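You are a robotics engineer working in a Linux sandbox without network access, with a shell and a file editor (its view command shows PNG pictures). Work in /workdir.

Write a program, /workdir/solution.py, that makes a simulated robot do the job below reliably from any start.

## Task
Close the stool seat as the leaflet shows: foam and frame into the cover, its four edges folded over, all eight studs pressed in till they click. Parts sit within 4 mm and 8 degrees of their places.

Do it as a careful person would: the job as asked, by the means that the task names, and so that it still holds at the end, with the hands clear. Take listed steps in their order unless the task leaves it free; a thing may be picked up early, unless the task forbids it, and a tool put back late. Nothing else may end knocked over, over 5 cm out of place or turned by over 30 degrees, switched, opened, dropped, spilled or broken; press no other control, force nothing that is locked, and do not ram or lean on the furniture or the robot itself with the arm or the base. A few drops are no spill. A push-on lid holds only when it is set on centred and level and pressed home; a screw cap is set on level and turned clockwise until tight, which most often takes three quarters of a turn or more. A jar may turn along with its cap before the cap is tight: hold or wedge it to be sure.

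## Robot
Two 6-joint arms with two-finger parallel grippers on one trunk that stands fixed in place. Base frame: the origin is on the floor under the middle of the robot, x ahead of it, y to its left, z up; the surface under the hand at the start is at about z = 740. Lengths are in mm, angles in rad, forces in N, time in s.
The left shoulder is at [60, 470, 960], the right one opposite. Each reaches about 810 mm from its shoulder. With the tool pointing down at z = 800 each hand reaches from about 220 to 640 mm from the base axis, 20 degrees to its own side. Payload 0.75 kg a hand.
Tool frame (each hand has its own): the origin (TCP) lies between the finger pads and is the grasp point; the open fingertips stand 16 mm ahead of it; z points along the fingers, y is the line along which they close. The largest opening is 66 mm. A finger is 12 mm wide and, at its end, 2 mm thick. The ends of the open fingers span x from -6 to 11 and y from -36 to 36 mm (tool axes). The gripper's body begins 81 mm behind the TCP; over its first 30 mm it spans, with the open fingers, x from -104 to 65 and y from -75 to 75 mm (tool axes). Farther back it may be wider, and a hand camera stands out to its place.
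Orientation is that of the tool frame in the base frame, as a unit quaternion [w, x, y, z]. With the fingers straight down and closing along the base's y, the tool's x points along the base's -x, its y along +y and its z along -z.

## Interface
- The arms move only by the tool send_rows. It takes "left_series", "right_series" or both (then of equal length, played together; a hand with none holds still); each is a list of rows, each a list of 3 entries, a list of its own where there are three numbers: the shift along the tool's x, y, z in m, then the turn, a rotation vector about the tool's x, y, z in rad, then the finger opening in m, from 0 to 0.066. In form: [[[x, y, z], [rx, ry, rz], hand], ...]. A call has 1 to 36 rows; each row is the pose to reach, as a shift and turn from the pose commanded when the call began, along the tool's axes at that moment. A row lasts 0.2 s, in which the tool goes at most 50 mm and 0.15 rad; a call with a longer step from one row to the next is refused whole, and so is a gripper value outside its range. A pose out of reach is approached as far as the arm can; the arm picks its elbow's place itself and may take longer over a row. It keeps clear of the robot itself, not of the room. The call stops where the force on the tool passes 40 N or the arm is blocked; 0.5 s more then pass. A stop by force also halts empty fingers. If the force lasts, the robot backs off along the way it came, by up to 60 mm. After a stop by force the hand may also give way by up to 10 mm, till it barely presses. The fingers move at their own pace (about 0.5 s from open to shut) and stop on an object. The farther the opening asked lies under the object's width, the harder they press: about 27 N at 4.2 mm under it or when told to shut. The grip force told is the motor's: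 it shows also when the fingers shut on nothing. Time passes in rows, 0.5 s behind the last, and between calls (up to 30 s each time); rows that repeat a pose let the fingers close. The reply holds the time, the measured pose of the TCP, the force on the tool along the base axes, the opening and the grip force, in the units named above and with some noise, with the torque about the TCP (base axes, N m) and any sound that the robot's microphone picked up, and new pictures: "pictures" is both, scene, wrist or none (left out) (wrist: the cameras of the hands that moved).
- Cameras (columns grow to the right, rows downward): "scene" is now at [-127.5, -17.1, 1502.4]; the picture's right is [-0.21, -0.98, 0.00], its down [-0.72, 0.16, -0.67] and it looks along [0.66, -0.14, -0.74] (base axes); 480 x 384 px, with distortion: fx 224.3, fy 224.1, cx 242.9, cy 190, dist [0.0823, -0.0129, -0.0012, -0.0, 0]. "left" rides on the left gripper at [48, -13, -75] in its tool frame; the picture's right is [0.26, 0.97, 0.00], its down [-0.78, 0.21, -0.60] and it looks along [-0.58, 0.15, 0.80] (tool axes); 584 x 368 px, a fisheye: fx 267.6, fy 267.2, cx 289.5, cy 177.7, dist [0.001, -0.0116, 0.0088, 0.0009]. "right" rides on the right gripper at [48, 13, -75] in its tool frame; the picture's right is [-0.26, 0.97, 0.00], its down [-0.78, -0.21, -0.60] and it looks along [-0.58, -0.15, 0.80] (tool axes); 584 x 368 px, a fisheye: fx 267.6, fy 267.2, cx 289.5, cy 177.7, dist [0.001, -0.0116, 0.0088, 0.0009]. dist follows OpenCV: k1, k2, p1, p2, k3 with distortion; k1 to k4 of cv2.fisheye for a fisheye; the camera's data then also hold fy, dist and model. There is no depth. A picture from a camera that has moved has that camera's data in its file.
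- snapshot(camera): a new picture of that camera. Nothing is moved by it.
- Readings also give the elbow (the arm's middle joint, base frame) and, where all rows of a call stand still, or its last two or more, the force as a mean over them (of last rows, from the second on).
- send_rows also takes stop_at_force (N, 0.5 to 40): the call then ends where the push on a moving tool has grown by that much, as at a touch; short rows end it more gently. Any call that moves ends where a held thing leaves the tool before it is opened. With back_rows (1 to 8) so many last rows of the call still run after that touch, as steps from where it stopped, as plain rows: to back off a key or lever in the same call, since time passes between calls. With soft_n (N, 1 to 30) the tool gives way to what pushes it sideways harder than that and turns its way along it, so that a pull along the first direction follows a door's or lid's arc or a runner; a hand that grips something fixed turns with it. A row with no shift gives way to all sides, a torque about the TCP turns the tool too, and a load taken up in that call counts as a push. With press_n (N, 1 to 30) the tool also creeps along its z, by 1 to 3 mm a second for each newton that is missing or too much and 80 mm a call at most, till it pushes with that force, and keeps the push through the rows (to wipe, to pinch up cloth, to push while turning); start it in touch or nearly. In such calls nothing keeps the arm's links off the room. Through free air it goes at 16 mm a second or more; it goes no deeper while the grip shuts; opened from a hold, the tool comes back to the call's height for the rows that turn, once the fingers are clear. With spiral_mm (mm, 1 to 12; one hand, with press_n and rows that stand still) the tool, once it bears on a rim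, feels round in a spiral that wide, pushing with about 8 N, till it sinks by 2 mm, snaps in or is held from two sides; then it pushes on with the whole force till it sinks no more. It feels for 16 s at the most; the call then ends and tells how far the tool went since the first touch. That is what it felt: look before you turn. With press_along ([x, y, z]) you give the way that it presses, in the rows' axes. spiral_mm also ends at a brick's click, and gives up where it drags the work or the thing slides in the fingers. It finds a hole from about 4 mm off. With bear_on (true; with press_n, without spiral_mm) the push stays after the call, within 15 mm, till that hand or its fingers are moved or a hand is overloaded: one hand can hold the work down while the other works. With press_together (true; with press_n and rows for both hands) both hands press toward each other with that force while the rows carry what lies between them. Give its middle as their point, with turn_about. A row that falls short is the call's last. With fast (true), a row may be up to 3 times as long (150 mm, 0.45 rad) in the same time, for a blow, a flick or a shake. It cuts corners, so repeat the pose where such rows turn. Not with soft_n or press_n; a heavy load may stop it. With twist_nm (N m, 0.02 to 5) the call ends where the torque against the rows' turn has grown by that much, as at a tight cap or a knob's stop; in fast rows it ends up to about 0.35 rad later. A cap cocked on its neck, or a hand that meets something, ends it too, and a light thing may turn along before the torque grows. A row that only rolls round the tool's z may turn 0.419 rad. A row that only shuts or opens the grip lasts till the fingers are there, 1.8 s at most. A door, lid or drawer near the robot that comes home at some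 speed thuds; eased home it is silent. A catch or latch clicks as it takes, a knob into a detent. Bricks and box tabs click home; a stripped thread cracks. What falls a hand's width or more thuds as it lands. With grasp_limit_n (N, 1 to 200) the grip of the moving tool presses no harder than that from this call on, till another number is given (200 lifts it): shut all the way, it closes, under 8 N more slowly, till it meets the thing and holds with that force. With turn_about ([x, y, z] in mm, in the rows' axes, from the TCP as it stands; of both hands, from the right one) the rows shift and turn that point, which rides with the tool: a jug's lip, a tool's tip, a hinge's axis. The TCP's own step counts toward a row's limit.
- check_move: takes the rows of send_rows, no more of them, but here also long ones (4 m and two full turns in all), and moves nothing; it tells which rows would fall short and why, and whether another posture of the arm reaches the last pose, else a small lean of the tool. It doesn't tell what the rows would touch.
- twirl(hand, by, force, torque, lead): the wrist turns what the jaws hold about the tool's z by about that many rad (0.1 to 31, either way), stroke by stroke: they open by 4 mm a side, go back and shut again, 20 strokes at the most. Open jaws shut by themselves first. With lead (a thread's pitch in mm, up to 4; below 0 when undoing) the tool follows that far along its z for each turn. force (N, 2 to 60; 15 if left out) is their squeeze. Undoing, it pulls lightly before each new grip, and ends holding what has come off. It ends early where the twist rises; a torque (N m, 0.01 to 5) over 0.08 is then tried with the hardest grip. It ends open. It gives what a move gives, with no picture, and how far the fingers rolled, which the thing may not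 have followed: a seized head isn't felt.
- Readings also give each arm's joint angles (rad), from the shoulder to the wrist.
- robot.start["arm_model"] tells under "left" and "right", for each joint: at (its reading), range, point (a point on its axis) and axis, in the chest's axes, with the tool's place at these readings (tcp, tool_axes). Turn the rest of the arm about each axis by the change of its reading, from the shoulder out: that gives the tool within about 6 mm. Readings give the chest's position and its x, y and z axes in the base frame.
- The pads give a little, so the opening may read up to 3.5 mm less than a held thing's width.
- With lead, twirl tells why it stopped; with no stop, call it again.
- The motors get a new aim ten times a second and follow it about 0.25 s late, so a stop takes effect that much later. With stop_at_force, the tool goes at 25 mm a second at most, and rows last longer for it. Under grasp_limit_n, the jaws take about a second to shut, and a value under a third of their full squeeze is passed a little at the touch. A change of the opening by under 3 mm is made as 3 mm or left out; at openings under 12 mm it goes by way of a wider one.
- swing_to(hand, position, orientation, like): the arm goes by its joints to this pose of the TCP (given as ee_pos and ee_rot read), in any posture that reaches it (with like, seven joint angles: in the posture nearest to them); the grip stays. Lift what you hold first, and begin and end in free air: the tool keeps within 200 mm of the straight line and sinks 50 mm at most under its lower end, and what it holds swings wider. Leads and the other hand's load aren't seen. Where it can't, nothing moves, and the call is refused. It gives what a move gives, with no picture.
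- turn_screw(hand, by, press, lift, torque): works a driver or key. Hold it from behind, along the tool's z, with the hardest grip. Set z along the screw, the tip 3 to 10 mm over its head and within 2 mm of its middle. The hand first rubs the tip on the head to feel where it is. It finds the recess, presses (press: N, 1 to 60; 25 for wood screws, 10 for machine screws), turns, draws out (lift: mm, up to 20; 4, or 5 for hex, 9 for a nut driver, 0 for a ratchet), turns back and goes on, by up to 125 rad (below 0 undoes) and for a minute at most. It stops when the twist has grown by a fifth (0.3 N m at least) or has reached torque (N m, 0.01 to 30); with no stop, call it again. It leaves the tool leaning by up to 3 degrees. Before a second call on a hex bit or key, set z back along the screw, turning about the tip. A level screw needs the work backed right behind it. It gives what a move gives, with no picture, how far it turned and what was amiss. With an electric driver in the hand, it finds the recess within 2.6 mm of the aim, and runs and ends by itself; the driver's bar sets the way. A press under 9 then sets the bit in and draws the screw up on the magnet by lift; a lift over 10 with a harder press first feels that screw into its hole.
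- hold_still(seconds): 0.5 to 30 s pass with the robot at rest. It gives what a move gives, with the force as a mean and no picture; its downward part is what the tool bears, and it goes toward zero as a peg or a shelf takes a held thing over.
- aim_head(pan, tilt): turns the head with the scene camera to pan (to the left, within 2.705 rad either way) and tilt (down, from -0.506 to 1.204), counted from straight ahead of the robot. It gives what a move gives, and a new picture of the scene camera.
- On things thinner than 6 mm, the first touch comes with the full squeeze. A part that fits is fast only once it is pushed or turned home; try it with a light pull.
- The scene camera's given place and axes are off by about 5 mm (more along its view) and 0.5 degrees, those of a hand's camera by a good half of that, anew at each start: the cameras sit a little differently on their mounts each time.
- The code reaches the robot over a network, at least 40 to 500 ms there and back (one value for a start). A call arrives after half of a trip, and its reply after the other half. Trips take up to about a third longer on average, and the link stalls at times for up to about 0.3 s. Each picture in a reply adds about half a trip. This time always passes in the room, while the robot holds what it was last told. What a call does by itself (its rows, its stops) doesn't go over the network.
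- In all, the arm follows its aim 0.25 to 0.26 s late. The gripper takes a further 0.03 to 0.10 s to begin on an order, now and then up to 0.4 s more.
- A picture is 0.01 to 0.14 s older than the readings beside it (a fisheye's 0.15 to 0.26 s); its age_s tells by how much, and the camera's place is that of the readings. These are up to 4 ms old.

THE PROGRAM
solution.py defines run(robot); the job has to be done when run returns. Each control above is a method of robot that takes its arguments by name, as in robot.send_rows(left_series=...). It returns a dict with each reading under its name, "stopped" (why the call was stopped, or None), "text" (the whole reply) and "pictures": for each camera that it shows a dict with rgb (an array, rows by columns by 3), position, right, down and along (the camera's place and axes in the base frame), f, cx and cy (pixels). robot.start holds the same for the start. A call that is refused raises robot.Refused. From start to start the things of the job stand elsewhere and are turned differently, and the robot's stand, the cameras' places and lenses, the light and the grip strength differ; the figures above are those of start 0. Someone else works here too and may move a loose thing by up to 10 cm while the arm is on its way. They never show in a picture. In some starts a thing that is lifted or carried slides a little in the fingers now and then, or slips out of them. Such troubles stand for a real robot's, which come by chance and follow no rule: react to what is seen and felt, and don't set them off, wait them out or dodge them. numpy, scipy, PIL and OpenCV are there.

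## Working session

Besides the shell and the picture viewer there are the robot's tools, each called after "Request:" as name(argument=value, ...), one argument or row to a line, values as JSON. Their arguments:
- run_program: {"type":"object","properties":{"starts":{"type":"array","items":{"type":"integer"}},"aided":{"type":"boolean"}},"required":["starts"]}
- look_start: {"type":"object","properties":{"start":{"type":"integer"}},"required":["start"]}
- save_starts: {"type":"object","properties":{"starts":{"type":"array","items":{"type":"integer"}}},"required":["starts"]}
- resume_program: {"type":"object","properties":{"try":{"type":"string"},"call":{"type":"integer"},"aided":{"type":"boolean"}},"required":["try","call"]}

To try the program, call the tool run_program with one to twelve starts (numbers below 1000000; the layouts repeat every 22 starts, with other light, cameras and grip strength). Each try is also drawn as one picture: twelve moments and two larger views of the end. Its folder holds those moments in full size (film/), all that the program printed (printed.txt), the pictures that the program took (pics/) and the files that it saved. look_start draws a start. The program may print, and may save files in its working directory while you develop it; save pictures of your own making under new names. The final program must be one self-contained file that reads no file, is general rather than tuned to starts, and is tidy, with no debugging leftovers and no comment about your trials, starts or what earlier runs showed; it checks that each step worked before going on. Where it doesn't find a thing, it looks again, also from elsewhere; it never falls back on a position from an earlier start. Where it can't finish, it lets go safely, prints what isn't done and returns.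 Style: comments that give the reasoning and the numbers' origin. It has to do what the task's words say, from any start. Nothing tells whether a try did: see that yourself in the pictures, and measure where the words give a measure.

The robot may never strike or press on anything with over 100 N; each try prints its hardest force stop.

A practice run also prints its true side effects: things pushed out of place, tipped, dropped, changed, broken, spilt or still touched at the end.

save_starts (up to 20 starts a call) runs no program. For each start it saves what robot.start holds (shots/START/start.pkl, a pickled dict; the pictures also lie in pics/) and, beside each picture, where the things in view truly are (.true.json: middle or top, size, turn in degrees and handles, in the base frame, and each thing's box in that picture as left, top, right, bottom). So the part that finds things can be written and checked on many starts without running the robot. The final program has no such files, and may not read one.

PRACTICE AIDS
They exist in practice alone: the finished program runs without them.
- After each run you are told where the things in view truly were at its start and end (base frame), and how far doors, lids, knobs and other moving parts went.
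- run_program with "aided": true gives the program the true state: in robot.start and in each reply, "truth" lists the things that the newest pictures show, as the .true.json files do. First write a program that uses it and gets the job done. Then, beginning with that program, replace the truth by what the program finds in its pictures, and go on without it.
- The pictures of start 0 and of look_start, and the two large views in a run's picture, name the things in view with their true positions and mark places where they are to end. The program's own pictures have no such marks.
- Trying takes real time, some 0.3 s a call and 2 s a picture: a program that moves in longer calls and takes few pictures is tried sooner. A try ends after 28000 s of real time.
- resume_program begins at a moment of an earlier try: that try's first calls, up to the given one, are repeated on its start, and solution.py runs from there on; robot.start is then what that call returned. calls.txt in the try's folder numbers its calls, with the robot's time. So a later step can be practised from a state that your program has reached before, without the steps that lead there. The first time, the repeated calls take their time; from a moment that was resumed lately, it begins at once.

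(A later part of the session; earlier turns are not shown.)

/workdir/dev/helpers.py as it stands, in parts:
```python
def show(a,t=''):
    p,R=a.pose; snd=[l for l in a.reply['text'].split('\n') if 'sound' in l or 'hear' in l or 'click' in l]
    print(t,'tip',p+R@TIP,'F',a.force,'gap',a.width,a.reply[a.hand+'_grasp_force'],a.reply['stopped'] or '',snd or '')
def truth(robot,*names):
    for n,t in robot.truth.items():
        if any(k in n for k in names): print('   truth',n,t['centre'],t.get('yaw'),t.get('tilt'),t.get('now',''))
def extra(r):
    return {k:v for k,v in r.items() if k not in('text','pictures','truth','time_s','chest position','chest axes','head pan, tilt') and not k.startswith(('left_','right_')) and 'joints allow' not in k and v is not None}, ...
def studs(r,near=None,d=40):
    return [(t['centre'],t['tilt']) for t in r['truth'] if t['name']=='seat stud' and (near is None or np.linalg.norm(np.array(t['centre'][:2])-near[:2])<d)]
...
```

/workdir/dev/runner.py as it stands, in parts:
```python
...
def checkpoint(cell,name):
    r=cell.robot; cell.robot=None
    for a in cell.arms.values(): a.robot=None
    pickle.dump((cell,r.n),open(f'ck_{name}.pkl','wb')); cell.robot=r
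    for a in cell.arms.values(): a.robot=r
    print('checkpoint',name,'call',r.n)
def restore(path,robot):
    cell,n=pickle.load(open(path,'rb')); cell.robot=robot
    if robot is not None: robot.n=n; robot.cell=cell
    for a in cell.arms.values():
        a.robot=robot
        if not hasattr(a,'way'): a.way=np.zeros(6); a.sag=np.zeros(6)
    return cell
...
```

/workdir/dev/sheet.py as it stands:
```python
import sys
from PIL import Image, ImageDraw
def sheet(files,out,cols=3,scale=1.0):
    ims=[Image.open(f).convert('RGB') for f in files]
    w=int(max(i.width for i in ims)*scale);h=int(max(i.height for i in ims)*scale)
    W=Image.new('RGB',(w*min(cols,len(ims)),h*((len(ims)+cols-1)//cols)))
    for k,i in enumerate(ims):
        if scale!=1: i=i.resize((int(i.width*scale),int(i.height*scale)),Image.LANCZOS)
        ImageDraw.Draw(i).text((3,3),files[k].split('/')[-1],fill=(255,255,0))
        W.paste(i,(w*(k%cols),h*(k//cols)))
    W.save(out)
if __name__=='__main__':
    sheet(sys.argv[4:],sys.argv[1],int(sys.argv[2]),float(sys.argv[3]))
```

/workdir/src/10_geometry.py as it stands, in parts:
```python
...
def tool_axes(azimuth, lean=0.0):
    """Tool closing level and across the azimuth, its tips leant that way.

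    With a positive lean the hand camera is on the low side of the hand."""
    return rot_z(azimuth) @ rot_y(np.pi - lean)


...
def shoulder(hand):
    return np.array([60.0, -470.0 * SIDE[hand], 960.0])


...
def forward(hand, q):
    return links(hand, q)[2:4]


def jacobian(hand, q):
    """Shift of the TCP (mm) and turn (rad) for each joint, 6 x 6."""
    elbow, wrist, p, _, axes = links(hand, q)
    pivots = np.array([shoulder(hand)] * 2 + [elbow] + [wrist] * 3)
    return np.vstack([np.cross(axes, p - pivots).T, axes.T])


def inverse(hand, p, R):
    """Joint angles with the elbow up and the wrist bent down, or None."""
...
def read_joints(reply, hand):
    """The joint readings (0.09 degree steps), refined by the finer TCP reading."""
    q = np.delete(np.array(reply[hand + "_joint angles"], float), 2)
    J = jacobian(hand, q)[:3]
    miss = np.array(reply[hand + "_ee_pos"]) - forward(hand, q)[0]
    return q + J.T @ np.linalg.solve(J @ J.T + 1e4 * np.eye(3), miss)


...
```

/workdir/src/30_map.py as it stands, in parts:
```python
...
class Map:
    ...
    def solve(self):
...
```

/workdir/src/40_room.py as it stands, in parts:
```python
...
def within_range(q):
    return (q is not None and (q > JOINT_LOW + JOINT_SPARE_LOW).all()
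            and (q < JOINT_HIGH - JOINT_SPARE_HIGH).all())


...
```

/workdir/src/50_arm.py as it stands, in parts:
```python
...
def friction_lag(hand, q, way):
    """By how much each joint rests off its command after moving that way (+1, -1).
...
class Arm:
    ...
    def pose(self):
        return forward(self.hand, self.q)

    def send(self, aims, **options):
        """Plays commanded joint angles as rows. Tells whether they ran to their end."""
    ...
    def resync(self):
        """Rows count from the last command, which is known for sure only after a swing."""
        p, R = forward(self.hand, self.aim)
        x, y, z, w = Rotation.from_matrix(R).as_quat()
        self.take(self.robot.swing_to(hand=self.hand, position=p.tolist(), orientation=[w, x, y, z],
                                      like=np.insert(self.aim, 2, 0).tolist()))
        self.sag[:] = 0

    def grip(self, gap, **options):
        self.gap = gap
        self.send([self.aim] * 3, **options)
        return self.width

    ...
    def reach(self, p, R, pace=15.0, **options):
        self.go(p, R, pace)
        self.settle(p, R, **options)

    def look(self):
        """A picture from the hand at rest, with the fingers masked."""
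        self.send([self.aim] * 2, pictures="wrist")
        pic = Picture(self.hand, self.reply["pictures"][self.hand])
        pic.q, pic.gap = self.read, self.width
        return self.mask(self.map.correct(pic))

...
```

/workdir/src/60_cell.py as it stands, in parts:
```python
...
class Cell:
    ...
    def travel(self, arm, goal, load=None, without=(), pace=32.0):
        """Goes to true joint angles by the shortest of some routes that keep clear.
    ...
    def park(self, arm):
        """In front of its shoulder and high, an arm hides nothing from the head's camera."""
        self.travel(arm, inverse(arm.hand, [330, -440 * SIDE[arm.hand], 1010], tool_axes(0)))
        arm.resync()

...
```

Request:
resume_program(
  try="025_start3",
  call=195,
  aided=true,
)

```text
start 3: the program ran to its end; ended at 570 s after 128 calls; force stops 0; side effects: none; picture: runs/026_start3/film.png
truly, at the start (base frame, mm): sewn seat cover middle [394.0, -57.0, 764.0], turned -101.0 degrees; cored foam cushion middle [360.0, 262.0, 760.0], turned -4.0 degrees; webbed stool frame middle [344.0, -415.0, 750.0], turned -2.0 degrees; seat stud middle [689.0, 220.0, 754.0], turned -39.0 degrees; seat stud middle [613.0, 215.0, 754.0], turned -160.0 degrees; seat stud middle [614.0, 292.0, 754.0], turned -133.0 degrees; seat stud middle [554.0, 158.0, 754.0], turned -42.0 degrees; seat stud middle [692.0, -342.0, 754.0], turned 0.0 degrees; seat stud middle [621.0, -356.0, 754.0], turned -108.0 degrees; seat stud middle [606.0, -290.0, 754.0], turned -31.0 degrees; right cover edge middle [365.0, -215.0, 790.0], turned to 132.0 degrees (shut 0.0, open 140.0); notched rail middle [418.0, 785.0, 764.0], turned -90.0 degrees; front cover edge middle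 [251.0, -30.0, 790.0], turned to 132.0 degrees (shut 0.0, open 140.0); back cover edge middle [537.0, -84.0, 790.0], turned to 132.0 degrees (shut 0.0, open 140.0); long cleat middle [353.0, 872.0, 746.0], turned -90.0 degrees; stud block middle [546.0, -360.0, 752.0], turned -90.0 degrees
truly, at the end (base frame, mm): sewn seat cover middle [395.0, -58.0, 764.0], turned -101.0 degrees; cored foam cushion middle [397.0, -56.0, 764.0], turned 79.0 degrees; webbed stool frame middle [395.0, -58.0, 794.0], turned -101.0 degrees; seat stud middle [360.0, 67.0, 807.0], turned -88.0 degrees; seat stud middle [471.0, 52.0, 813.0], turned 179.0 degrees; seat stud middle [309.0, 29.0, 807.0], turned -175.0 degrees; seat stud middle [509.0, -10.0, 807.0], turned -57.0 degrees; seat stud middle [282.0, -108.0, 807.0], turned 77.0 degrees; seat stud middle [430.0, -185.0, 807.0], turned -83.0 degrees; seat stud middle [482.0, -147.0, 807.0], turned -12.0 degrees; right cover edge middle [371.0, -183.0, 803.0], turned to -0.0 degrees (shut 0.0, open 140.0); stud block middle [546.0, -360.0, 752.0], turned -90.0 degrees; stud block middle [546.0, 300.0, 752.0], turned -90.0 degrees; notched rail middle [418.0, 785.0, 764.0], turned -90.0 degrees; left cover edge middle [420.0, 68.0, 803.0], turned to -0.0 degrees (shut 0.0, open 140.0)
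truly, parts that move: right cover edge turns from 0 (shut) to 140 (open) degrees: 132 at the start, -0 to 132 on the way, -0 at the end; front cover edge turns from 0 (shut) to 140 (open) degrees: 132 at the start, -0 to 132 on the way, -0 at the end; back cover edge turns from 0 (shut) to 140 (open) degrees: 132 at the start, -0 to 132 on the way, -0 at the end; left cover edge turns from 0 (shut) to 140 (open) degrees: -0 at the start, -0 to -0 on the way, -0 at the end
put right [([280.0, -105.0, 823.0], 2)] [ 280.52 -105.25  760.  ] [([281.0, -106.0, 807.0], 0)]
put left [([511.0, -8.0, 828.0], 1)] [507.48  -6.75 760.  ] [([508.0, -7.0, 807.0], 0)]
put left [([475.0, 46.0, 828.0], 1)] [473.26  46.78 760.  ] [([471.0, 53.0, 814.0], 47)]
put left [([308.0, 27.0, 827.0], 1)] [308.23  31.18 760.  ] [([308.0, 32.0, 807.0], 0)]
put left [([357.0, 66.0, 822.0], 7)] [360.39  68.92 760.  ] [([360.0, 67.0, 807.0], 0)]
checkpoint loose call 323
calls 323 real 125 s
```

```bash
cd /workdir; cat > dev/exp.py <<'EOF'
def experiment(robot):
    c=restore('/workdir/runs/026_start3/ck_loose.pkl',robot)
    for a in c.arms.values(): a.resync()
    cv=c.pose('cover').copy()
    back=np.array([np.sin(cv[2]),-np.cos(cv[2]),0]); left=np.cross(UP,back); C=np.r_[cv[:2],0]
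    def press(hand,u,v,R=None):
        a=c.arms[hand]; top=np.r_[c.H[u,v],821]; az=np.arctan2(*(top-shoulder(hand))[1::-1])
        if R is None:
            R=next(R for R in (tool_axes(az,l*DEG) for l in (0,10,20,30,40)) if within_range(q:=inverse(hand,top-R@TIP,R)) and q[2]>0.9)
        a.grip(0); q=inverse(hand,top+25*UP-R@TIP,R); print('press',hand,u,v,q/DEG)
        if R is Rp: a.go(top+70*UP-R@TIP,R,25); a.go(top+25*UP-R@TIP,R)
        else: c.travel(a,q)
        a.reach(top+8*UP-R@TIP,R,5)
        for k in range(12):
            p0,R0=forward(hand,a.aim); a.send([inverse(hand,p0-(6 if k==0 else 2.5)*UP,R0)]*2); P,Q=a.pose
            print('  ',k,'%.1f'%(P+Q@TIP)[2],a.force,extra(a.reply)[1] or '')
            if a.force[2]>28 or a.reply.get('heard'): break
        print(studs(robot.snapshot(camera='scene'),top)); truth(robot,'frame')
        a.go(top+60*UP-R@TIP,R,free=False)
    a=c.arms['right']; R=tool_axes(np.arctan2(left[1],left[0]),30*DEG); p=C-99*back-0*left+792*UP-R@TIP
    a.grip(66); q=inverse('right',p+40*UP,R); print(q/DEG); c.travel(a,q); a.reach(p+22*UP,R,6); a.go(p,R,4); show(a,'astride'); a.look(); a.grip(0); show(a,'clamped'); a.look(); truth(robot,'frame','seat cover')
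    Rp=tool_axes(np.arctan2(-left[1],-left[0]),30*DEG)
    press('left',-102,70,Rp); robot.snapshot(camera='scene')
    a.grip(66); a.go(p+60*UP,R); c.park(a)
    checkpoint(c,'first')
    press('left',-58,117); press('left',102,70); c.park(c.arms['left'])
    press('right',-102,-70); press('right',58,-117); press('right',102,-70)
EOF
```

```text
(no output)
```

Request:
resume_program(
  try="026_start3",
  call=323,
  aided=true,
)

```text
start 3: the program ran to its end; ended at 732 s after 122 calls; force stops 0; side effects: none; picture: runs/027_start3/film.png
truly, at the start (base frame, mm): sewn seat cover middle [394.0, -57.0, 764.0], turned -101.0 degrees; cored foam cushion middle [360.0, 262.0, 760.0], turned -4.0 degrees; webbed stool frame middle [344.0, -415.0, 750.0], turned -2.0 degrees; seat stud middle [689.0, 220.0, 754.0], turned -39.0 degrees; seat stud middle [613.0, 215.0, 754.0], turned -160.0 degrees; seat stud middle [614.0, 292.0, 754.0], turned -133.0 degrees; seat stud middle [554.0, 158.0, 754.0], turned -42.0 degrees; seat stud middle [692.0, -342.0, 754.0], turned 0.0 degrees; seat stud middle [621.0, -356.0, 754.0], turned -108.0 degrees; seat stud middle [606.0, -290.0, 754.0], turned -31.0 degrees; right cover edge middle [365.0, -215.0, 790.0], turned to 132.0 degrees (shut 0.0, open 140.0); notched rail middle [418.0, 785.0, 764.0], turned -90.0 degrees; front cover edge middle [251.0, -30.0, 790.0], turned to 132.0 degrees (shut 0.0, open 140.0); back cover edge middle [537.0, -84.0, 790.0], turned to 132.0 degrees (shut 0.0, open 140.0); long cleat middle [353.0, 872.0, 746.0], turned -90.0 degrees; stud block middle [546.0, -360.0, 752.0], turned -90.0 degrees
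truly, at the end (base frame, mm): sewn seat cover middle [399.0, -60.0, 764.0], turned -101.0 degrees; cored foam cushion middle [400.0, -59.0, 764.0], turned 79.0 degrees; webbed stool frame middle [400.0, -62.0, 794.0], turned -101.0 degrees; seat stud middle [367.0, 64.0, 807.0], turned -90.0 degrees; seat stud middle [480.0, 42.0, 807.0], turned 179.0 degrees; seat stud middle [315.0, 27.0, 807.0], turned -175.0 degrees; seat stud middle [514.0, -13.0, 807.0], turned -55.0 degrees; seat stud middle [287.0, -110.0, 807.0], turned 75.0 degrees; seat stud middle [434.0, -188.0, 807.0], turned -85.0 degrees; seat stud middle [487.0, -150.0, 807.0], turned -15.0 degrees; back cover edge middle [510.0, -82.0, 803.0], turned to -0.0 degrees (shut 0.0, open 140.0); right cover edge middle [374.0, -186.0, 803.0], turned to -0.0 degrees (shut 0.0, open 140.0); left cover edge middle [425.0, 65.0, 803.0], turned to -0.0 degrees (shut 0.0, open 140.0); front cover edge middle [289.0, -38.0, 803.0], turned to -0.0 degrees (shut 0.0, open 140.0); stud block middle [546.0, -360.0, 752.0], turned -90.0 degrees; leaflet middle [729.0, -29.0, 873.0], turned -94.0 degrees
truly, parts that move: right cover edge turns from 0 (shut) to 140 (open) degrees: 132 at the start, -0 to 132 on the way, -0 at the end; front cover edge turns from 0 (shut) to 140 (open) degrees: 132 at the start, -0 to 132 on the way, -0 at the end; back cover edge turns from 0 (shut) to 140 (open) degrees: 132 at the start, -0 to 132 on the way, -0 at the end; left cover edge turns from 0 (shut) to 140 (open) degrees: -0 at the start, -0 to -0 on the way, -0 at the end
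.8  2.9] 
   5 832.2 [ 1.3 -1.1  3.5] 
   6 830.2 [ 1.7 -0.2  4.1] 
   7 827.1 [ 1.6 -1.4  4.6] 
   8 825.1 [ 2.7 -1.   3.7] 
   9 823.6 [ 0.5 -0.4  5.1] 
   10 823.5 [-0.8  2.   7.9] 
   11 823.3 [-0.8  1.9 10.5] 
[([308.0, 29.0, 806.0], 1)]
   truth webbed stool frame [395.0, -59.0, 793.0] -101.0 0 
checkpoint first call 359
press left -58 117 [52.63 35.82 75.02  0.   69.16 -0.  ]
   0 822.8 [ 2.4 -2.7  4.1] 
   1 821.4 [ 3.2 -2.6  5.7] 
   2 820.4 [-0.2  1.3  9.1] 
   3 820.3 [ 0.1  2.  14.9] 
   4 820.3 [ 2.5 -1.6 18.3] 
   5 820.2 [ 0.5  0.2 21.1] 
   6 820.2 [ 2.3 -0.5 21.2] 
   7 820.0 [-0.7  2.6 25.3] 
   8 820.0 [ 1.6  0.2 26.2] 
   9 820.0 [-1.7  3.  29.5] 
[([361.0, 65.0, 806.0], 0)]
   truth webbed stool frame [396.0, -60.0, 788.0] -101.0 0 
press left 102 70 [46.86 46.9  60.    0.   43.1  -0.  ]
   0 822.5 [ 2.5 -2.   4.7] 
   1 821.6 [ 1.8 -0.4  4.7] 
   2 820.9 [1.5 0.7 8. ] 
   3 821.0 [-1.8  3.3  9.2] 
   4 820.9 [ 0.4  2.4 11.2] 
   5 820.8 [-4.3  6.4 12.2] 
   6 820.7 [-1.8  4.9 14.2] 
   7 820.6 [-6.9  8.9 14.7] 
   8 820.7 [-6.2  7.  16.5] 
   9 820.7 [-7.3  9.  19.4] 
   10 820.6 [-5.8  7.4 20. ] 
   11 820.7 [-7.8 10.5 20.3] 
[]
   truth webbed stool frame [399.0, -62.0, 791.0] -102.0 0 
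press right -102 -70 [58.36 22.67 97.8  -0.   59.52  0.  ]
   0 822.6 [1.6 1.  4.7] 
   1 821.0 [0.3 1.8 4.7] 
   2 820.9 [-2.2 -2.2 11.5] 
   3 820.8 [-3.2 -4.1 15.5] 
   4 820.7 [-2.1 -3.  21.4] 
   5 820.7 [-3.2 -1.7 25.1] 
   6 820.8 [-2.5 -3.1 29.2] 
[([286.0, -109.0, 806.0], 1)]
   truth webbed stool frame [400.0, -61.0, 793.0] -101.0 0 
press right 58 -117 [37.86 29.92 85.47 -0.   64.61 -0.  ]
   0 823.2 [1.  0.9 4.4] 
   1 820.7 [1.  1.4 4.8] 
   2 818.3 [0.9 2.3 4.4] 
   3 815.3 [-0.2  1.2  5.5] 
   4 814.1 [-0.4  2.   5.7] 
   5 812.4 [0.2 1.5 8.5] 
   6 811.1 [-0.4  1.7  9.6] 
   7 809.8 [0.9 2.  9.1] 
   8 807.9 [ 0.2  1.4 11.1] 
   9 807.7 [ 0.2  1.4 16.2] 
   10 807.7 [ 1.7  2.3 20.3] 
   11 807.6 [-0.2  1.3 23. ] 
[]
   truth webbed stool frame [400.0, -62.0, 793.0] -101.0 0 
press right 102 -70 [37.65 42.67 62.51  0.   74.83 -0.  ]
   0 828.2 [12.1  9.3 -1.4] 
   1 827.8 [10.9  7.8  0.7] 
   2 826.6 [11.5  8.2 -0.6] 
   3 825.9 [9.8 7.1 0.4] 
   4 825.1 [4.  2.7 0.4] 
   5 825.1 [4.2 3.  1. ] 
   6 823.8 [7.6 4.6 1.1] 
   7 822.9 [6.5 4.  1.9] 
   8 822.6 [4.5 3.2 3. ] 
   9 821.8 [3.9 3.2 3.9] 
   10 820.7 [ 0.  -0.4  2.5] 
   11 820.2 [0.5 0.3 4.5] 
[]
   truth webbed stool frame [400.0, -62.0, 793.0] -101.0 0 
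calls 445 real 181 s
```

```bash
cd /workdir; head -20 runs/027_start3/printed.txt; ls runs/027_start3/pics/*.png; python3 dev/sheet.py view/a.png 3 1.0 $(ls runs/027_start3/pics/*.png | head -7 | tail -6)
```

```text
[ 56.21  21.92 108.82  28.89  24.   -47.07]
astride tip [299.75 -38.47 793.32] F [0.2 1.  4. ] gap 65.6 0.1  
clamped tip [300.28 -38.51 791.97] F [-0.7 -0.2  5. ] gap 54.2 24.9  
   truth sewn seat cover [396.0, -58.0, 764.0] -101.0 0 
   truth webbed stool frame [395.0, -59.0, 793.0] -101.0 0 
press left -102 70 [ 51.01  25.09  99.93  36.05  40.35 -74.56]
   0 830.3 [ 2.8 -3.5 -2.4] 
   1 830.5 [ 1.6 -1.9 -0.4] 
   2 831.4 [ 4.  -3.3  0.9] 
   3 831.6 [ 2.9 -1.9  1.7] 
   4 832.1 [ 4.1 -3.8  2.9] 
   5 832.2 [ 1.3 -1.1  3.5] 
   6 830.2 [ 1.7 -0.2  4.1] 
   7 827.1 [ 1.6 -1.4  4.6] 
   8 825.1 [ 2.7 -1.   3.7] 
   9 823.6 [ 0.5 -0.4  5.1] 
   10 823.5 [-0.8  2.   7.9] 
   11 823.3 [-0.8  1.9 10.5] 
[([308.0, 29.0, 806.0], 1)]
   truth webbed stool frame [395.0, -59.0, 793.0] -101.0 0 
runs/027_start3/pics/385_right.png
runs/027_start3/pics/387_right.png
runs/027_start3/pics/407_scene.png
runs/027_start3/pics/409_scene.png
runs/027_start3/pics/427_scene.png
runs/027_start3/pics/444_scene.png
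runs/027_start3/pics/459_scene.png
runs/027_start3/pics/477_scene.png
runs/027_start3/pics/498_scene.png
```

```bash
cd /workdir; cat > dev/exp.py <<'EOF'
def experiment(robot):
    c=restore('/workdir/runs/026_start3/ck_loose.pkl',robot)
    for a in c.arms.values(): a.resync()
    def state(top):
        r=robot.snapshot(camera='scene'); d={t['name']:t for t in r['truth']}
        return [(d[n]['centre'][2],d[n]['tilt'],d[n]['foot_top_z']) for n in ('webbed stool frame','cored foam cushion') if n in d],[(t['centre'][2],t['tilt']) for t in r['truth'] if t['name']=='seat stud' and np.linalg.norm(t['centre'][:2]-top[:2])<30]
    a=c.arms['right']; hand='right'
    top=np.r_[282.5,-107.5,821]; R=tool_axes(np.arctan2(*(top-shoulder(hand))[1::-1]),0)
    a.grip(0); c.travel(a,inverse(hand,top+25*UP-R@TIP,R))
    for speed in (10,25,50,75,100,140):
        a.reach(top+22*UP-R@TIP,R,8); a.go(top+12*UP-R@TIP,R,4)
        p=top-8*UP-R@TIP; q=c.map.read_joints(hand,inverse(hand,p,R)); goal=q-friction_lag(hand,q,np.sign(q-a.read))-a.sag
        n=max(1,int(round(20/(speed*.2)))); a.send(list(np.linspace(a.aim,goal,n+1)[1:])); show(a,(speed,n)); print(extra(a.reply)[1])
        for k in range(6 if speed==10 else 1): print('   ',state(top))
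        a.go(top+22*UP-R@TIP,R,free=False)
        if any('snap' in str(e['reply'].get('heard')) for e in robot.log): break
    print(state(top))
EOF
```

```text
(no output)
```

Request:
resume_program(
  try="026_start3",
  call=323,
  aided=true,
)

```text
start 3: the program ran to its end; ended at 619 s after 54 calls; force stops 0; side effects: none; picture: runs/028_start3/film.png
truly, at the start (base frame, mm): sewn seat cover middle [394.0, -57.0, 764.0], turned -101.0 degrees; cored foam cushion middle [360.0, 262.0, 760.0], turned -4.0 degrees; webbed stool frame middle [344.0, -415.0, 750.0], turned -2.0 degrees; seat stud middle [689.0, 220.0, 754.0], turned -39.0 degrees; seat stud middle [613.0, 215.0, 754.0], turned -160.0 degrees; seat stud middle [614.0, 292.0, 754.0], turned -133.0 degrees; seat stud middle [554.0, 158.0, 754.0], turned -42.0 degrees; seat stud middle [692.0, -342.0, 754.0], turned 0.0 degrees; seat stud middle [621.0, -356.0, 754.0], turned -108.0 degrees; seat stud middle [606.0, -290.0, 754.0], turned -31.0 degrees; right cover edge middle [365.0, -215.0, 790.0], turned to 132.0 degrees (shut 0.0, open 140.0); notched rail middle [418.0, 785.0, 764.0], turned -90.0 degrees; front cover edge middle [251.0, -30.0, 790.0], turned to 132.0 degrees (shut 0.0, open 140.0); back cover edge middle [537.0, -84.0, 790.0], turned to 132.0 degrees (shut 0.0, open 140.0); long cleat middle [353.0, 872.0, 746.0], turned -90.0 degrees; stud block middle [546.0, -360.0, 752.0], turned -90.0 degrees
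truly, at the end (base frame, mm): sewn seat cover middle [396.0, -57.0, 764.0], turned -101.0 degrees; cored foam cushion middle [397.0, -56.0, 764.0], turned 79.0 degrees; webbed stool frame middle [397.0, -57.0, 794.0], turned -101.0 degrees; seat stud middle [362.0, 69.0, 807.0], turned -88.0 degrees; seat stud middle [476.0, 47.0, 807.0], turned 175.0 degrees; seat stud middle [310.0, 31.0, 807.0], turned -175.0 degrees; seat stud middle [510.0, -8.0, 807.0], turned -57.0 degrees; seat stud middle [580.0, -8.0, 754.0], turned -102.0 degrees; seat stud middle [283.0, -106.0, 807.0], turned 79.0 degrees; seat stud middle [431.0, -183.0, 807.0], turned -83.0 degrees; front cover edge middle [285.0, -35.0, 803.0], turned to -0.0 degrees (shut 0.0, open 140.0); right cover edge middle [372.0, -182.0, 803.0], turned to -0.0 degrees (shut 0.0, open 140.0); left cover edge middle [420.0, 69.0, 803.0], turned to -0.0 degrees (shut 0.0, open 140.0); back cover edge middle [507.0, -78.0, 803.0], turned to -0.0 degrees (shut 0.0, open 140.0); stud block middle [546.0, 300.0, 752.0], turned -90.0 degrees; stud block middle [546.0, -360.0, 752.0], turned -90.0 degrees
truly, parts that move: right cover edge turns from 0 (shut) to 140 (open) degrees: 132 at the start, -0 to 132 on the way, -0 at the end; front cover edge turns from 0 (shut) to 140 (open) degrees: 132 at the start, -0 to 132 on the way, -0 at the end; back cover edge turns from 0 (shut) to 140 (open) degrees: 132 at the start, -0 to 132 on the way, -0 at the end; left cover edge turns from 0 (shut) to 140 (open) degrees: -0 at the start, -0 to -0 on the way, -0 at the end
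(10, 10) tip [ 282.31 -106.43  820.95] F [-0.8  0.1 21.3] gap 0.0 19.8  
[]
    ([(793.0, 0, [783.0, 803.0]), (763.0, 0, [743.0, 783.0])], [(806.0, 0)])
    ([(793.0, 0, [783.0, 803.0]), (763.0, 0, [743.0, 783.0])], [(806.0, 0)])
    ([(793.0, 0, [783.0, 803.0]), (763.0, 0, [743.0, 783.0])], [(806.0, 0)])
    ([(793.0, 0, [783.0, 803.0]), (763.0, 0, [743.0, 783.0])], [(806.0, 0)])
    ([(793.0, 0, [783.0, 803.0]), (763.0, 0, [743.0, 783.0])], [(806.0, 0)])
    ([(793.0, 0, [783.0, 803.0]), (763.0, 0, [743.0, 783.0])], [(806.0, 0)])
(25, 4) tip [ 283.54 -106.49  820.87] F [-0.6 -2.2 22.2] gap 0.0 20.1  
[]
    ([(793.0, 0, [783.0, 803.0]), (763.0, 0, [743.0, 783.0])], [(806.0, 0)])
(50, 2) tip [ 283.8  -107.4   820.94] F [-1.5 -1.4 21. ] gap 0.0 19.7  
[]
    ([(793.0, 0, [783.0, 803.0]), (763.0, 0, [743.0, 783.0])], [(806.0, 0)])
(75, 1) tip [ 283.79 -106.36  820.84] F [ 0.  -0.8 20.7] gap 0.0 19.6  
[]
    ([(793.0, 0, [783.0, 803.0]), (763.0, 0, [743.0, 783.0])], [(806.0, 0)])
(100, 1) tip [ 284.44 -106.63  820.92] F [ 2.5  0.5 21.5] gap 0.0 20.1  
[]
    ([(793.0, 0, [783.0, 803.0]), (763.0, 0, [743.0, 783.0])], [(806.0, 0)])
(140, 1) tip [ 284.1  -106.62  820.97] F [ 0.3 -3.3 20.6] gap 0.0 19.6  
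[]
    ([(793.0, 0, [783.0, 803.0]), (763.0, 0, [743.0, 783.0])], [(806.0, 0)])
([(794.0, 0, [784.0, 804.0]), (764.0, 0, [744.0, 784.0])], [(807.0, 0)])
calls 377 real 43 s
```

```bash
cd /workdir; cat > dev/exp.py <<'EOF'
def experiment(robot):
    c=restore('/workdir/runs/026_start3/ck_loose.pkl',robot)
    for a in c.arms.values(): a.resync()
    cv=c.pose('cover').copy()
    back=np.array([np.sin(cv[2]),-np.cos(cv[2]),0]); left=np.cross(UP,back); C=np.r_[cv[:2],0]
    def state(top):
        r=robot.snapshot(camera='scene'); d={t['name']:t for t in r['truth']}
        return [(d[n]['centre'],d[n]['tilt']) for n in ('sewn seat cover','webbed stool frame','cored foam cushion') if n in d],[(t['centre'],t['tilt']) for t in r['truth'] if t['name']=='seat stud' and np.linalg.norm(t['centre'][:2]-top[:2])<30]
    def press(hand,u,v,R=None):
        a=c.arms[hand]; top=C+u*back+v*left+821*UP; st=state(top)[1]
        if st: top[:2]=np.array(st[0][0][:2])+1
        az=np.arctan2(*(top-shoulder(hand))[1::-1])
        if R is None:
            R=next(R for R in (tool_axes(az,l*DEG) for l in (0,10,20,30,40)) if within_range(q:=inverse(hand,top-R@TIP,R)) and q[2]>0.9)
        a.grip(0); q=inverse(hand,top+25*UP-R@TIP,R); print('press',hand,u,v,q/DEG)
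        if R is Rp: a.go(top+70*UP-R@TIP,R,25); a.go(top+25*UP-R@TIP,R)
        else: c.travel(a,q)
        a.reach(top+22*UP-R@TIP,R,8); a.go(top+10*UP-R@TIP,R,4); a.go(top-7*UP-R@TIP,R,6,free=False)
        for k in range(5):
            P,Q=a.pose; print('  ',k,P+Q@TIP,a.force,extra(a.reply)[1] or '')
            if a.force[2]>26 or a.reply.get('heard'): break
            a.send([a.aim+np.linalg.solve(jacobian(hand,a.q),[0,0,-3,0,0,0])]*2)
        print('  ',state(top))
        a.go(top+60*UP-R@TIP,R,free=False)
    a=c.arms['right']; R=tool_axes(np.arctan2(left[1],left[0]),30*DEG); p=C-99*back-0*left+792*UP-R@TIP
    a.grip(66); q=inverse('right',p+40*UP,R); c.travel(a,q); a.reach(p+22*UP,R,6); a.go(p,R,4); a.grip(0); show(a,'clamped')
    Rp=tool_axes(np.arctan2(-left[1],-left[0]),30*DEG)
    press('left',-102,70,Rp)
    a.grip(66); a.go(p+60*UP,R); c.park(a)
    checkpoint(c,'first')
    press('left',-58,117); press('left',58,117); press('left',102,70); c.park(c.arms['left'])
    press('right',-102,-70); press('right',58,-117); press('right',102,-70)
EOF
```

```text
(no output)
```

Request:
resume_program(
  try="026_start3",
  call=323,
  aided=true,
)

```text
start 3: the program ran to its end; ended at 718 s after 107 calls; force stops 0; side effects: none; picture: runs/029_start3/film.png
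truly, at the start (base frame, mm): sewn seat cover middle [394.0, -57.0, 764.0], turned -101.0 degrees; cored foam cushion middle [360.0, 262.0, 760.0], turned -4.0 degrees; webbed stool frame middle [344.0, -415.0, 750.0], turned -2.0 degrees; seat stud middle [689.0, 220.0, 754.0], turned -39.0 degrees; seat stud middle [613.0, 215.0, 754.0], turned -160.0 degrees; seat stud middle [614.0, 292.0, 754.0], turned -133.0 degrees; seat stud middle [554.0, 158.0, 754.0], turned -42.0 degrees; seat stud middle [692.0, -342.0, 754.0], turned 0.0 degrees; seat stud middle [621.0, -356.0, 754.0], turned -108.0 degrees; seat stud middle [606.0, -290.0, 754.0], turned -31.0 degrees; right cover edge middle [365.0, -215.0, 790.0], turned to 132.0 degrees (shut 0.0, open 140.0); notched rail middle [418.0, 785.0, 764.0], turned -90.0 degrees; front cover edge middle [251.0, -30.0, 790.0], turned to 132.0 degrees (shut 0.0, open 140.0); back cover edge middle [537.0, -84.0, 790.0], turned to 132.0 degrees (shut 0.0, open 140.0); long cleat middle [353.0, 872.0, 746.0], turned -90.0 degrees; stud block middle [546.0, -360.0, 752.0], turned -90.0 degrees
truly, at the end (base frame, mm): sewn seat cover middle [401.0, -61.0, 764.0], turned -101.0 degrees; cored foam cushion middle [402.0, -59.0, 764.0], turned 78.0 degrees; webbed stool frame middle [403.0, -60.0, 794.0], turned -101.0 degrees; seat stud middle [369.0, 65.0, 807.0], turned -88.0 degrees; seat stud middle [483.0, 42.0, 807.0], turned 180.0 degrees; seat stud middle [317.0, 28.0, 807.0], turned -176.0 degrees; seat stud middle [516.0, -12.0, 807.0], turned -58.0 degrees; seat stud middle [580.0, -8.0, 754.0], turned -102.0 degrees; seat stud middle [289.0, -109.0, 807.0], turned 76.0 degrees; seat stud middle [436.0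, -187.0, 807.0], turned -84.0 degrees; seat stud middle [489.0, -149.0, 807.0], turned -13.0 degrees; back cover edge middle [512.0, -83.0, 803.0], turned to -0.0 degrees (shut 0.0, open 140.0); right cover edge middle [376.0, -186.0, 803.0], turned to -0.0 degrees (shut 0.0, open 140.0); left cover edge middle [427.0, 65.0, 803.0], turned to -0.0 degrees (shut 0.0, open 140.0); front cover edge middle [291.0, -38.0, 803.0], turned to -0.0 degrees (shut 0.0, open 140.0); stud block middle [546.0, -360.0, 752.0], turned -90.0 degrees
truly, parts that move: right cover edge turns from 0 (shut) to 140 (open) degrees: 132 at the start, -0 to 132 on the way, -0 at the end; front cover edge turns from 0 (shut) to 140 (open) degrees: 132 at the start, -0 to 132 on the way, -0 at the end; back cover edge turns from 0 (shut) to 140 (open) degrees: 132 at the start, -0 to 132 on the way, -0 at the end; left cover edge turns from 0 (shut) to 140 (open) degrees: -0 at the start, -0 to -0 on the way, -0 at the end
59.0, 764.0], 0), ([395.0, -60.0, 793.0], 0), ([397.0, -58.0, 763.0], 0)], [([308.0, 28.0, 806.0], 0)])
checkpoint first call 350
press left -58 117 [53.24 36.16 74.39  0.   69.44  0.  ]
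   0 [362.05  65.93 820.13] [ 3.3 -3.  17. ] 
   1 [362.3   65.67 820.13] [ 2.  -1.2 17.9] 
   2 [362.52  65.57 820.06] [ 2.7 -2.3 21.2] 
   3 [362.93  65.42 820.15] [ 1.8  0.2 23.8] 
   4 [363.32  65.09 820.16] [ 0.   2.  26.9] 
   ([([397.0, -59.0, 764.0], 0), ([396.0, -60.0, 788.0], 0), ([397.0, -58.0, 761.0], 0)], [([361.0, 65.0, 806.0], 0)])
press left 58 117 [45.68 49.04 51.08  0.   69.88  0.  ]
   0 [477.46  42.32 822.03] [-2.   0.2 12.6] 
   1 [477.77  42.08 822.04] [-1.7  0.4 14.6] 
   2 [478.02  41.88 821.95] [ 2.9 -2.7 20. ] 
   3 [478.3   41.67 821.96] [ 0.1  0.1 20.8] 
   4 [478.81  41.59 822.07] [ 3.6 -3.1 21.3] 
   ([([397.0, -60.0, 764.0], 0), ([398.0, -61.0, 791.0], 0), ([398.0, -59.0, 762.0], 0)], [([477.0, 42.0, 806.0], 0)])
press left 102 70 [46.78 48.88 56.22 -0.   44.9  -0.  ]
   0 [513.53 -12.15 824.13] [-5.8  4.8  9.6] 
   1 [513.92 -12.5  824.04] [-7.7  7.1 13.1] 
   2 [514.34 -12.87 824.18] [-11.   11.5  15. ] 
   3 [515.24 -13.69 824.23] [-10.3  10.   16.2] 
   4 [516.14 -14.3  824.41] [-7.8  8.2 18.6] 
   ([([400.0, -62.0, 764.0], 0), ([401.0, -63.0, 790.0], 0), ([401.0, -61.0, 762.0], 0)], [([515.0, -16.0, 806.0], 0)])
press right -102 -70 [57.65 22.67 97.81 -0.   59.52 -0.  ]
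   0 [ 288.48 -108.91  820.82] [-0.6  0.7 18.2] 
   1 [ 288.68 -108.55  820.7 ] [ 0.1  0.1 22.5] 
   2 [ 289.08 -108.21  820.73] [-1.6 -2.5 28.2] 
   ([([400.0, -62.0, 764.0], 0), ([401.0, -62.0, 793.0], 0), ([401.0, -60.0, 763.0], 0)], [([287.0, -110.0, 806.0], 0)])
press right 58 -117 [36.94 29.91 85.49  0.   64.6  -0.  ]
   0 [ 435.16 -187.06  819.64] [ 1.5  2.2 16. ] 
   1 [ 435.48 -186.94  819.54] [ 0.5  1.3 20.4] 
   2 [ 435.59 -186.48  819.51] [-2.4 -1.  22.1] 
   3 [ 435.9  -186.25  819.51] [-1.3 -0.3 26.6] 
   ([([401.0, -61.0, 764.0], 0), ([402.0, -62.0, 789.0], 0), ([402.0, -60.0, 761.0], 0)], [([436.0, -188.0, 806.0], 0)])
press right 102 -70 [36.72 43.03 61.84  0.   75.13 -0.  ]
   0 [ 489.77 -148.98  819.51] [-9.7 -8.8  6.3] 
   1 [ 489.76 -148.98  819.41] [-2.1 -2.6 11.4] 
   2 [ 489.95 -148.76  819.32] [-1.  -1.4 15.4] 
   3 [ 490.41 -148.2   819.4 ] [ 1.8 -0.9 20.8] 
   4 [ 490.73 -147.78  819.4 ] [-2.6 -1.9 21.9] 
   ([([401.0, -61.0, 764.0], 0), ([403.0, -61.0, 790.0], 0), ([402.0, -60.0, 762.0], 0)], [([489.0, -149.0, 806.0], 0)])
calls 430 real 161 s
```

```bash
cd /workdir; head -30 $(ls -d runs/* | tail -1)/printed.txt
```

```text
clamped tip [300.   -38.34 791.86] F [-0.5  2.5  2.4] gap 54.2 24.7  
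press left -102 70 [ 51.44  25.44  99.32  35.78  40.35 -73.88]
   0 [309.22  29.4  822.67] [-0.8  5.5 14.3] 
   1 [309.42  29.16 822.59] [-0.2  6.1 17.8] 
   2 [310.3   27.8  822.82] [-0.3  5.3 20.6] 
   3 [310.78  26.92 822.58] [-1.6  7.  24. ] 
   4 [311.2   26.34 822.52] [-2.8  8.9 24.6] 
   ([([396.0, -59.0, 764.0], 0), ([395.0, -60.0, 793.0], 0), ([397.0, -58.0, 763.0], 0)], [([308.0, 28.0, 806.0], 0)])
checkpoint first call 350
press left -58 117 [53.24 36.16 74.39  0.   69.44  0.  ]
   0 [362.05  65.93 820.13] [ 3.3 -3.  17. ] 
   1 [362.3   65.67 820.13] [ 2.  -1.2 17.9] 
   2 [362.52  65.57 820.06] [ 2.7 -2.3 21.2] 
   3 [362.93  65.42 820.15] [ 1.8  0.2 23.8] 
   4 [363.32  65.09 820.16] [ 0.   2.  26.9] 
   ([([397.0, -59.0, 764.0], 0), ([396.0, -60.0, 788.0], 0), ([397.0, -58.0, 761.0], 0)], [([361.0, 65.0, 806.0], 0)])
press left 58 117 [45.68 49.04 51.08  0.   69.88  0.  ]
   0 [477.46  42.32 822.03] [-2.   0.2 12.6] 
   1 [477.77  42.08 822.04] [-1.7  0.4 14.6] 
   2 [478.02  41.88 821.95] [ 2.9 -2.7 20. ] 
   3 [478.3   41.67 821.96] [ 0.1  0.1 20.8] 
   4 [478.81  41.59 822.07] [ 3.6 -3.1 21.3] 
   ([([397.0, -60.0, 764.0], 0), ([398.0, -61.0, 791.0], 0), ([398.0, -59.0, 762.0], 0)], [([477.0, 42.0, 806.0], 0)])
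press left 102 70 [46.78 48.88 56.22 -0.   44.9  -0.  ]
   0 [513.53 -12.15 824.13] [-5.8  4.8  9.6] 
   1 [513.92 -12.5  824.04] [-7.7  7.1 13.1] 
   2 [514.34 -12.87 824.18] [-11.   11.5  15. ] 
   3 [515.24 -13.69 824.23] [-10.3  10.   16.2] 
   4 [516.14 -14.3  824.41] [-7.8  8.2 18.6] 
   ([([400.0, -62.0, 764.0], 0), ([401.0, -63.0, 790.0], 0), ([401.0, -61.0, 762.0], 0)], [([515.0, -16.0, 806.0], 0)])
```

```bash
cd /workdir; cat > dev/exp.py <<'EOF'
def experiment(robot):
    c=restore('/workdir/runs/026_start3/ck_loose.pkl',robot)
    for a in c.arms.values(): a.resync()
    cv=c.pose('cover').copy()
    back=np.array([np.sin(cv[2]),-np.cos(cv[2]),0]); left=np.cross(UP,back); C=np.r_[cv[:2],0]
    def state():
        r=robot.snapshot(camera='scene'); d={t['name']:t for t in r['truth']}
        return [int(d[n]['centre'][2]) for n in ('webbed stool frame','cored foam cushion') if n in d]
    a=c.arms['right']; hand='right'; a.grip(0)
    for name,top,zs in (('flap',C-120*left+806*UP,(-8,)),('stud',np.r_[430.5,-184.5,821],(-2,-5,-8)),('wood',C-90*left+804*UP,(-2,-4,-8,-12,-18))):
        R=tool_axes(np.arctan2(*(top-shoulder(hand))[1::-1]),0)
        c.travel(a,inverse(hand,top+25*UP-R@TIP,R),without=('cover',))
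        a.reach(top+22*UP-R@TIP,R,8); a.go(top+10*UP-R@TIP,R,4); show(a,name+' free')
        p=top-R@TIP; q=c.map.read_joints(hand,inverse(hand,p,R)); goal=q-friction_lag(hand,q,np.sign(q-a.read))-a.sag; d=np.linalg.solve(jacobian(hand,q),[0,0,1,0,0,0])
        for z in zs:
            a.send([(a.aim+goal+z*d)/2,goal+z*d]); show(a,z); s=[state(),state()]; a.send([a.aim]*8); s+=[state()]; print('    ',s,a.force,extra(a.reply)[1])
        a.go(top+22*UP-R@TIP,R,free=False); print('  released',state(),state())
EOF
```

```text
(no output)
```

Request:
resume_program(
  try="026_start3",
  call=323,
  aided=true,
)

```text
start 3: the program ran to its end; ended at 627 s after 68 calls; force stops 0; side effects: none; picture: runs/030_start3/film.png
truly, at the start (base frame, mm): sewn seat cover middle [394.0, -57.0, 764.0], turned -101.0 degrees; cored foam cushion middle [360.0, 262.0, 760.0], turned -4.0 degrees; webbed stool frame middle [344.0, -415.0, 750.0], turned -2.0 degrees; seat stud middle [689.0, 220.0, 754.0], turned -39.0 degrees; seat stud middle [613.0, 215.0, 754.0], turned -160.0 degrees; seat stud middle [614.0, 292.0, 754.0], turned -133.0 degrees; seat stud middle [554.0, 158.0, 754.0], turned -42.0 degrees; seat stud middle [692.0, -342.0, 754.0], turned 0.0 degrees; seat stud middle [621.0, -356.0, 754.0], turned -108.0 degrees; seat stud middle [606.0, -290.0, 754.0], turned -31.0 degrees; right cover edge middle [365.0, -215.0, 790.0], turned to 132.0 degrees (shut 0.0, open 140.0); notched rail middle [418.0, 785.0, 764.0], turned -90.0 degrees; front cover edge middle [251.0, -30.0, 790.0], turned to 132.0 degrees (shut 0.0, open 140.0); back cover edge middle [537.0, -84.0, 790.0], turned to 132.0 degrees (shut 0.0, open 140.0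); long cleat middle [353.0, 872.0, 746.0], turned -90.0 degrees; stud block middle [546.0, -360.0, 752.0], turned -90.0 degrees
truly, at the end (base frame, mm): sewn seat cover middle [396.0, -56.0, 764.0], turned -101.0 degrees; cored foam cushion middle [398.0, -54.0, 764.0], turned 79.0 degrees; webbed stool frame middle [397.0, -57.0, 794.0], turned -101.0 degrees; seat stud middle [361.0, 69.0, 807.0], turned -88.0 degrees; seat stud middle [472.0, 54.0, 813.0], turned 179.0 degrees; seat stud middle [309.0, 31.0, 807.0], turned -175.0 degrees; seat stud middle [510.0, -7.0, 807.0], turned -57.0 degrees; seat stud middle [580.0, -8.0, 754.0], turned -102.0 degrees; seat stud middle [283.0, -107.0, 807.0], turned 77.0 degrees; seat stud middle [432.0, -183.0, 807.0], turned -83.0 degrees; right cover edge middle [373.0, -182.0, 803.0], turned to -0.0 degrees (shut 0.0, open 140.0); front cover edge middle [286.0, -35.0, 803.0], turned to -0.0 degrees (shut 0.0, open 140.0); back cover edge middle [507.0, -77.0, 803.0], turned to -0.0 degrees (shut 0.0, open 140.0); left cover edge middle [420.0, 70.0, 803.0], turned to -0.0 degrees (shut 0.0, open 140.0); stud block middle [546.0, -360.0, 752.0], turned -90.0 degrees; leaflet middle [729.0, -29.0, 873.0], turned -94.0 degrees
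truly, parts that move: right cover edge turns from 0 (shut) to 140 (open) degrees: 132 at the start, -0 to 132 on the way, -0 at the end; front cover edge turns from 0 (shut) to 140 (open) degrees: 132 at the start, -0 to 132 on the way, -0 at the end; back cover edge turns from 0 (shut) to 140 (open) degrees: 132 at the start, -0 to 132 on the way, -0 at the end; left cover edge turns from 0 (shut) to 140 (open) degrees: -0 at the start, -0 to -0 on the way, -0 at the end
flap free tip [ 374.02 -175.49  816.4 ] F [1.4 1.6 4.3] gap 0.0 20.1  
-8 tip [ 373.91 -175.75  808.  ] F [-3.1 -4.8 24.5] gap 0.0 19.7  
     [[794, 764], [794, 764], [794, 764]] [-3.8 -5.1 24.7] []
  released [794, 764] [794, 764]
stud free tip [ 430.56 -185.08  830.47] F [2.2 1.7 4.4] gap 0.0 18.6  
-2 tip [ 431.48 -184.08  820.13] F [2.6 0.9 4.7] gap 0.0 19.9  
     [[793, 763], [793, 763], [793, 763]] [2.  0.9 8.6] []
-5 tip [ 431.62 -183.89  819.84] F [ 1.   1.4 13.5] gap 0.0 19.4  
     [[793, 763], [793, 763], [793, 763]] [ 1.3  0.  12.8] []
-8 tip [ 431.97 -183.63  819.72] F [-0.9 -1.7 15.4] gap 0.0 19.4  
     [[793, 763], [793, 763], [793, 763]] [-0.6 -0.6 15.8] []
  released [794, 764] [794, 764]
wood free tip [ 380.33 -146.51  813.55] F [0.3 0.1 4. ] gap 0.0 20.3  
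-2 tip [ 379.88 -144.96  803.88] F [0.5 1.7 8. ] gap 0.0 19.9  
     [[793, 763], [793, 763], [792, 763]] [1.6 0.7 2.8] []
-4 tip [ 379.33 -145.72  800.94] F [-2.8 -3.8 13.5] gap 0.0 19.7  
     [[790, 762], [790, 762], [790, 762]] [ 0.3 -2.4 12.5] []
-8 tip [ 380.48 -144.81  798.32] F [-0.4 -2.4 17.3] gap 0.0 19.7  
     [[788, 761], [787, 761], [787, 760]] [ 0.1 -1.9 16. ] []
-12 tip [ 380.37 -144.49  796.85] F [ 1.  -0.9 16.7] gap 0.0 19.5  
     [[786, 760], [786, 760], [785, 759]] [ 1.2  0.5 11. ] []
-18 tip [ 380.18 -144.53  794.71] F [-0.6 -1.5 14.5] gap 0.0 19.8  
     [[784, 759], [784, 759], [784, 759]] [-0.9 -2.2 14.8] []
  released [794, 764] [794, 764]
calls 391 real 79 s
```

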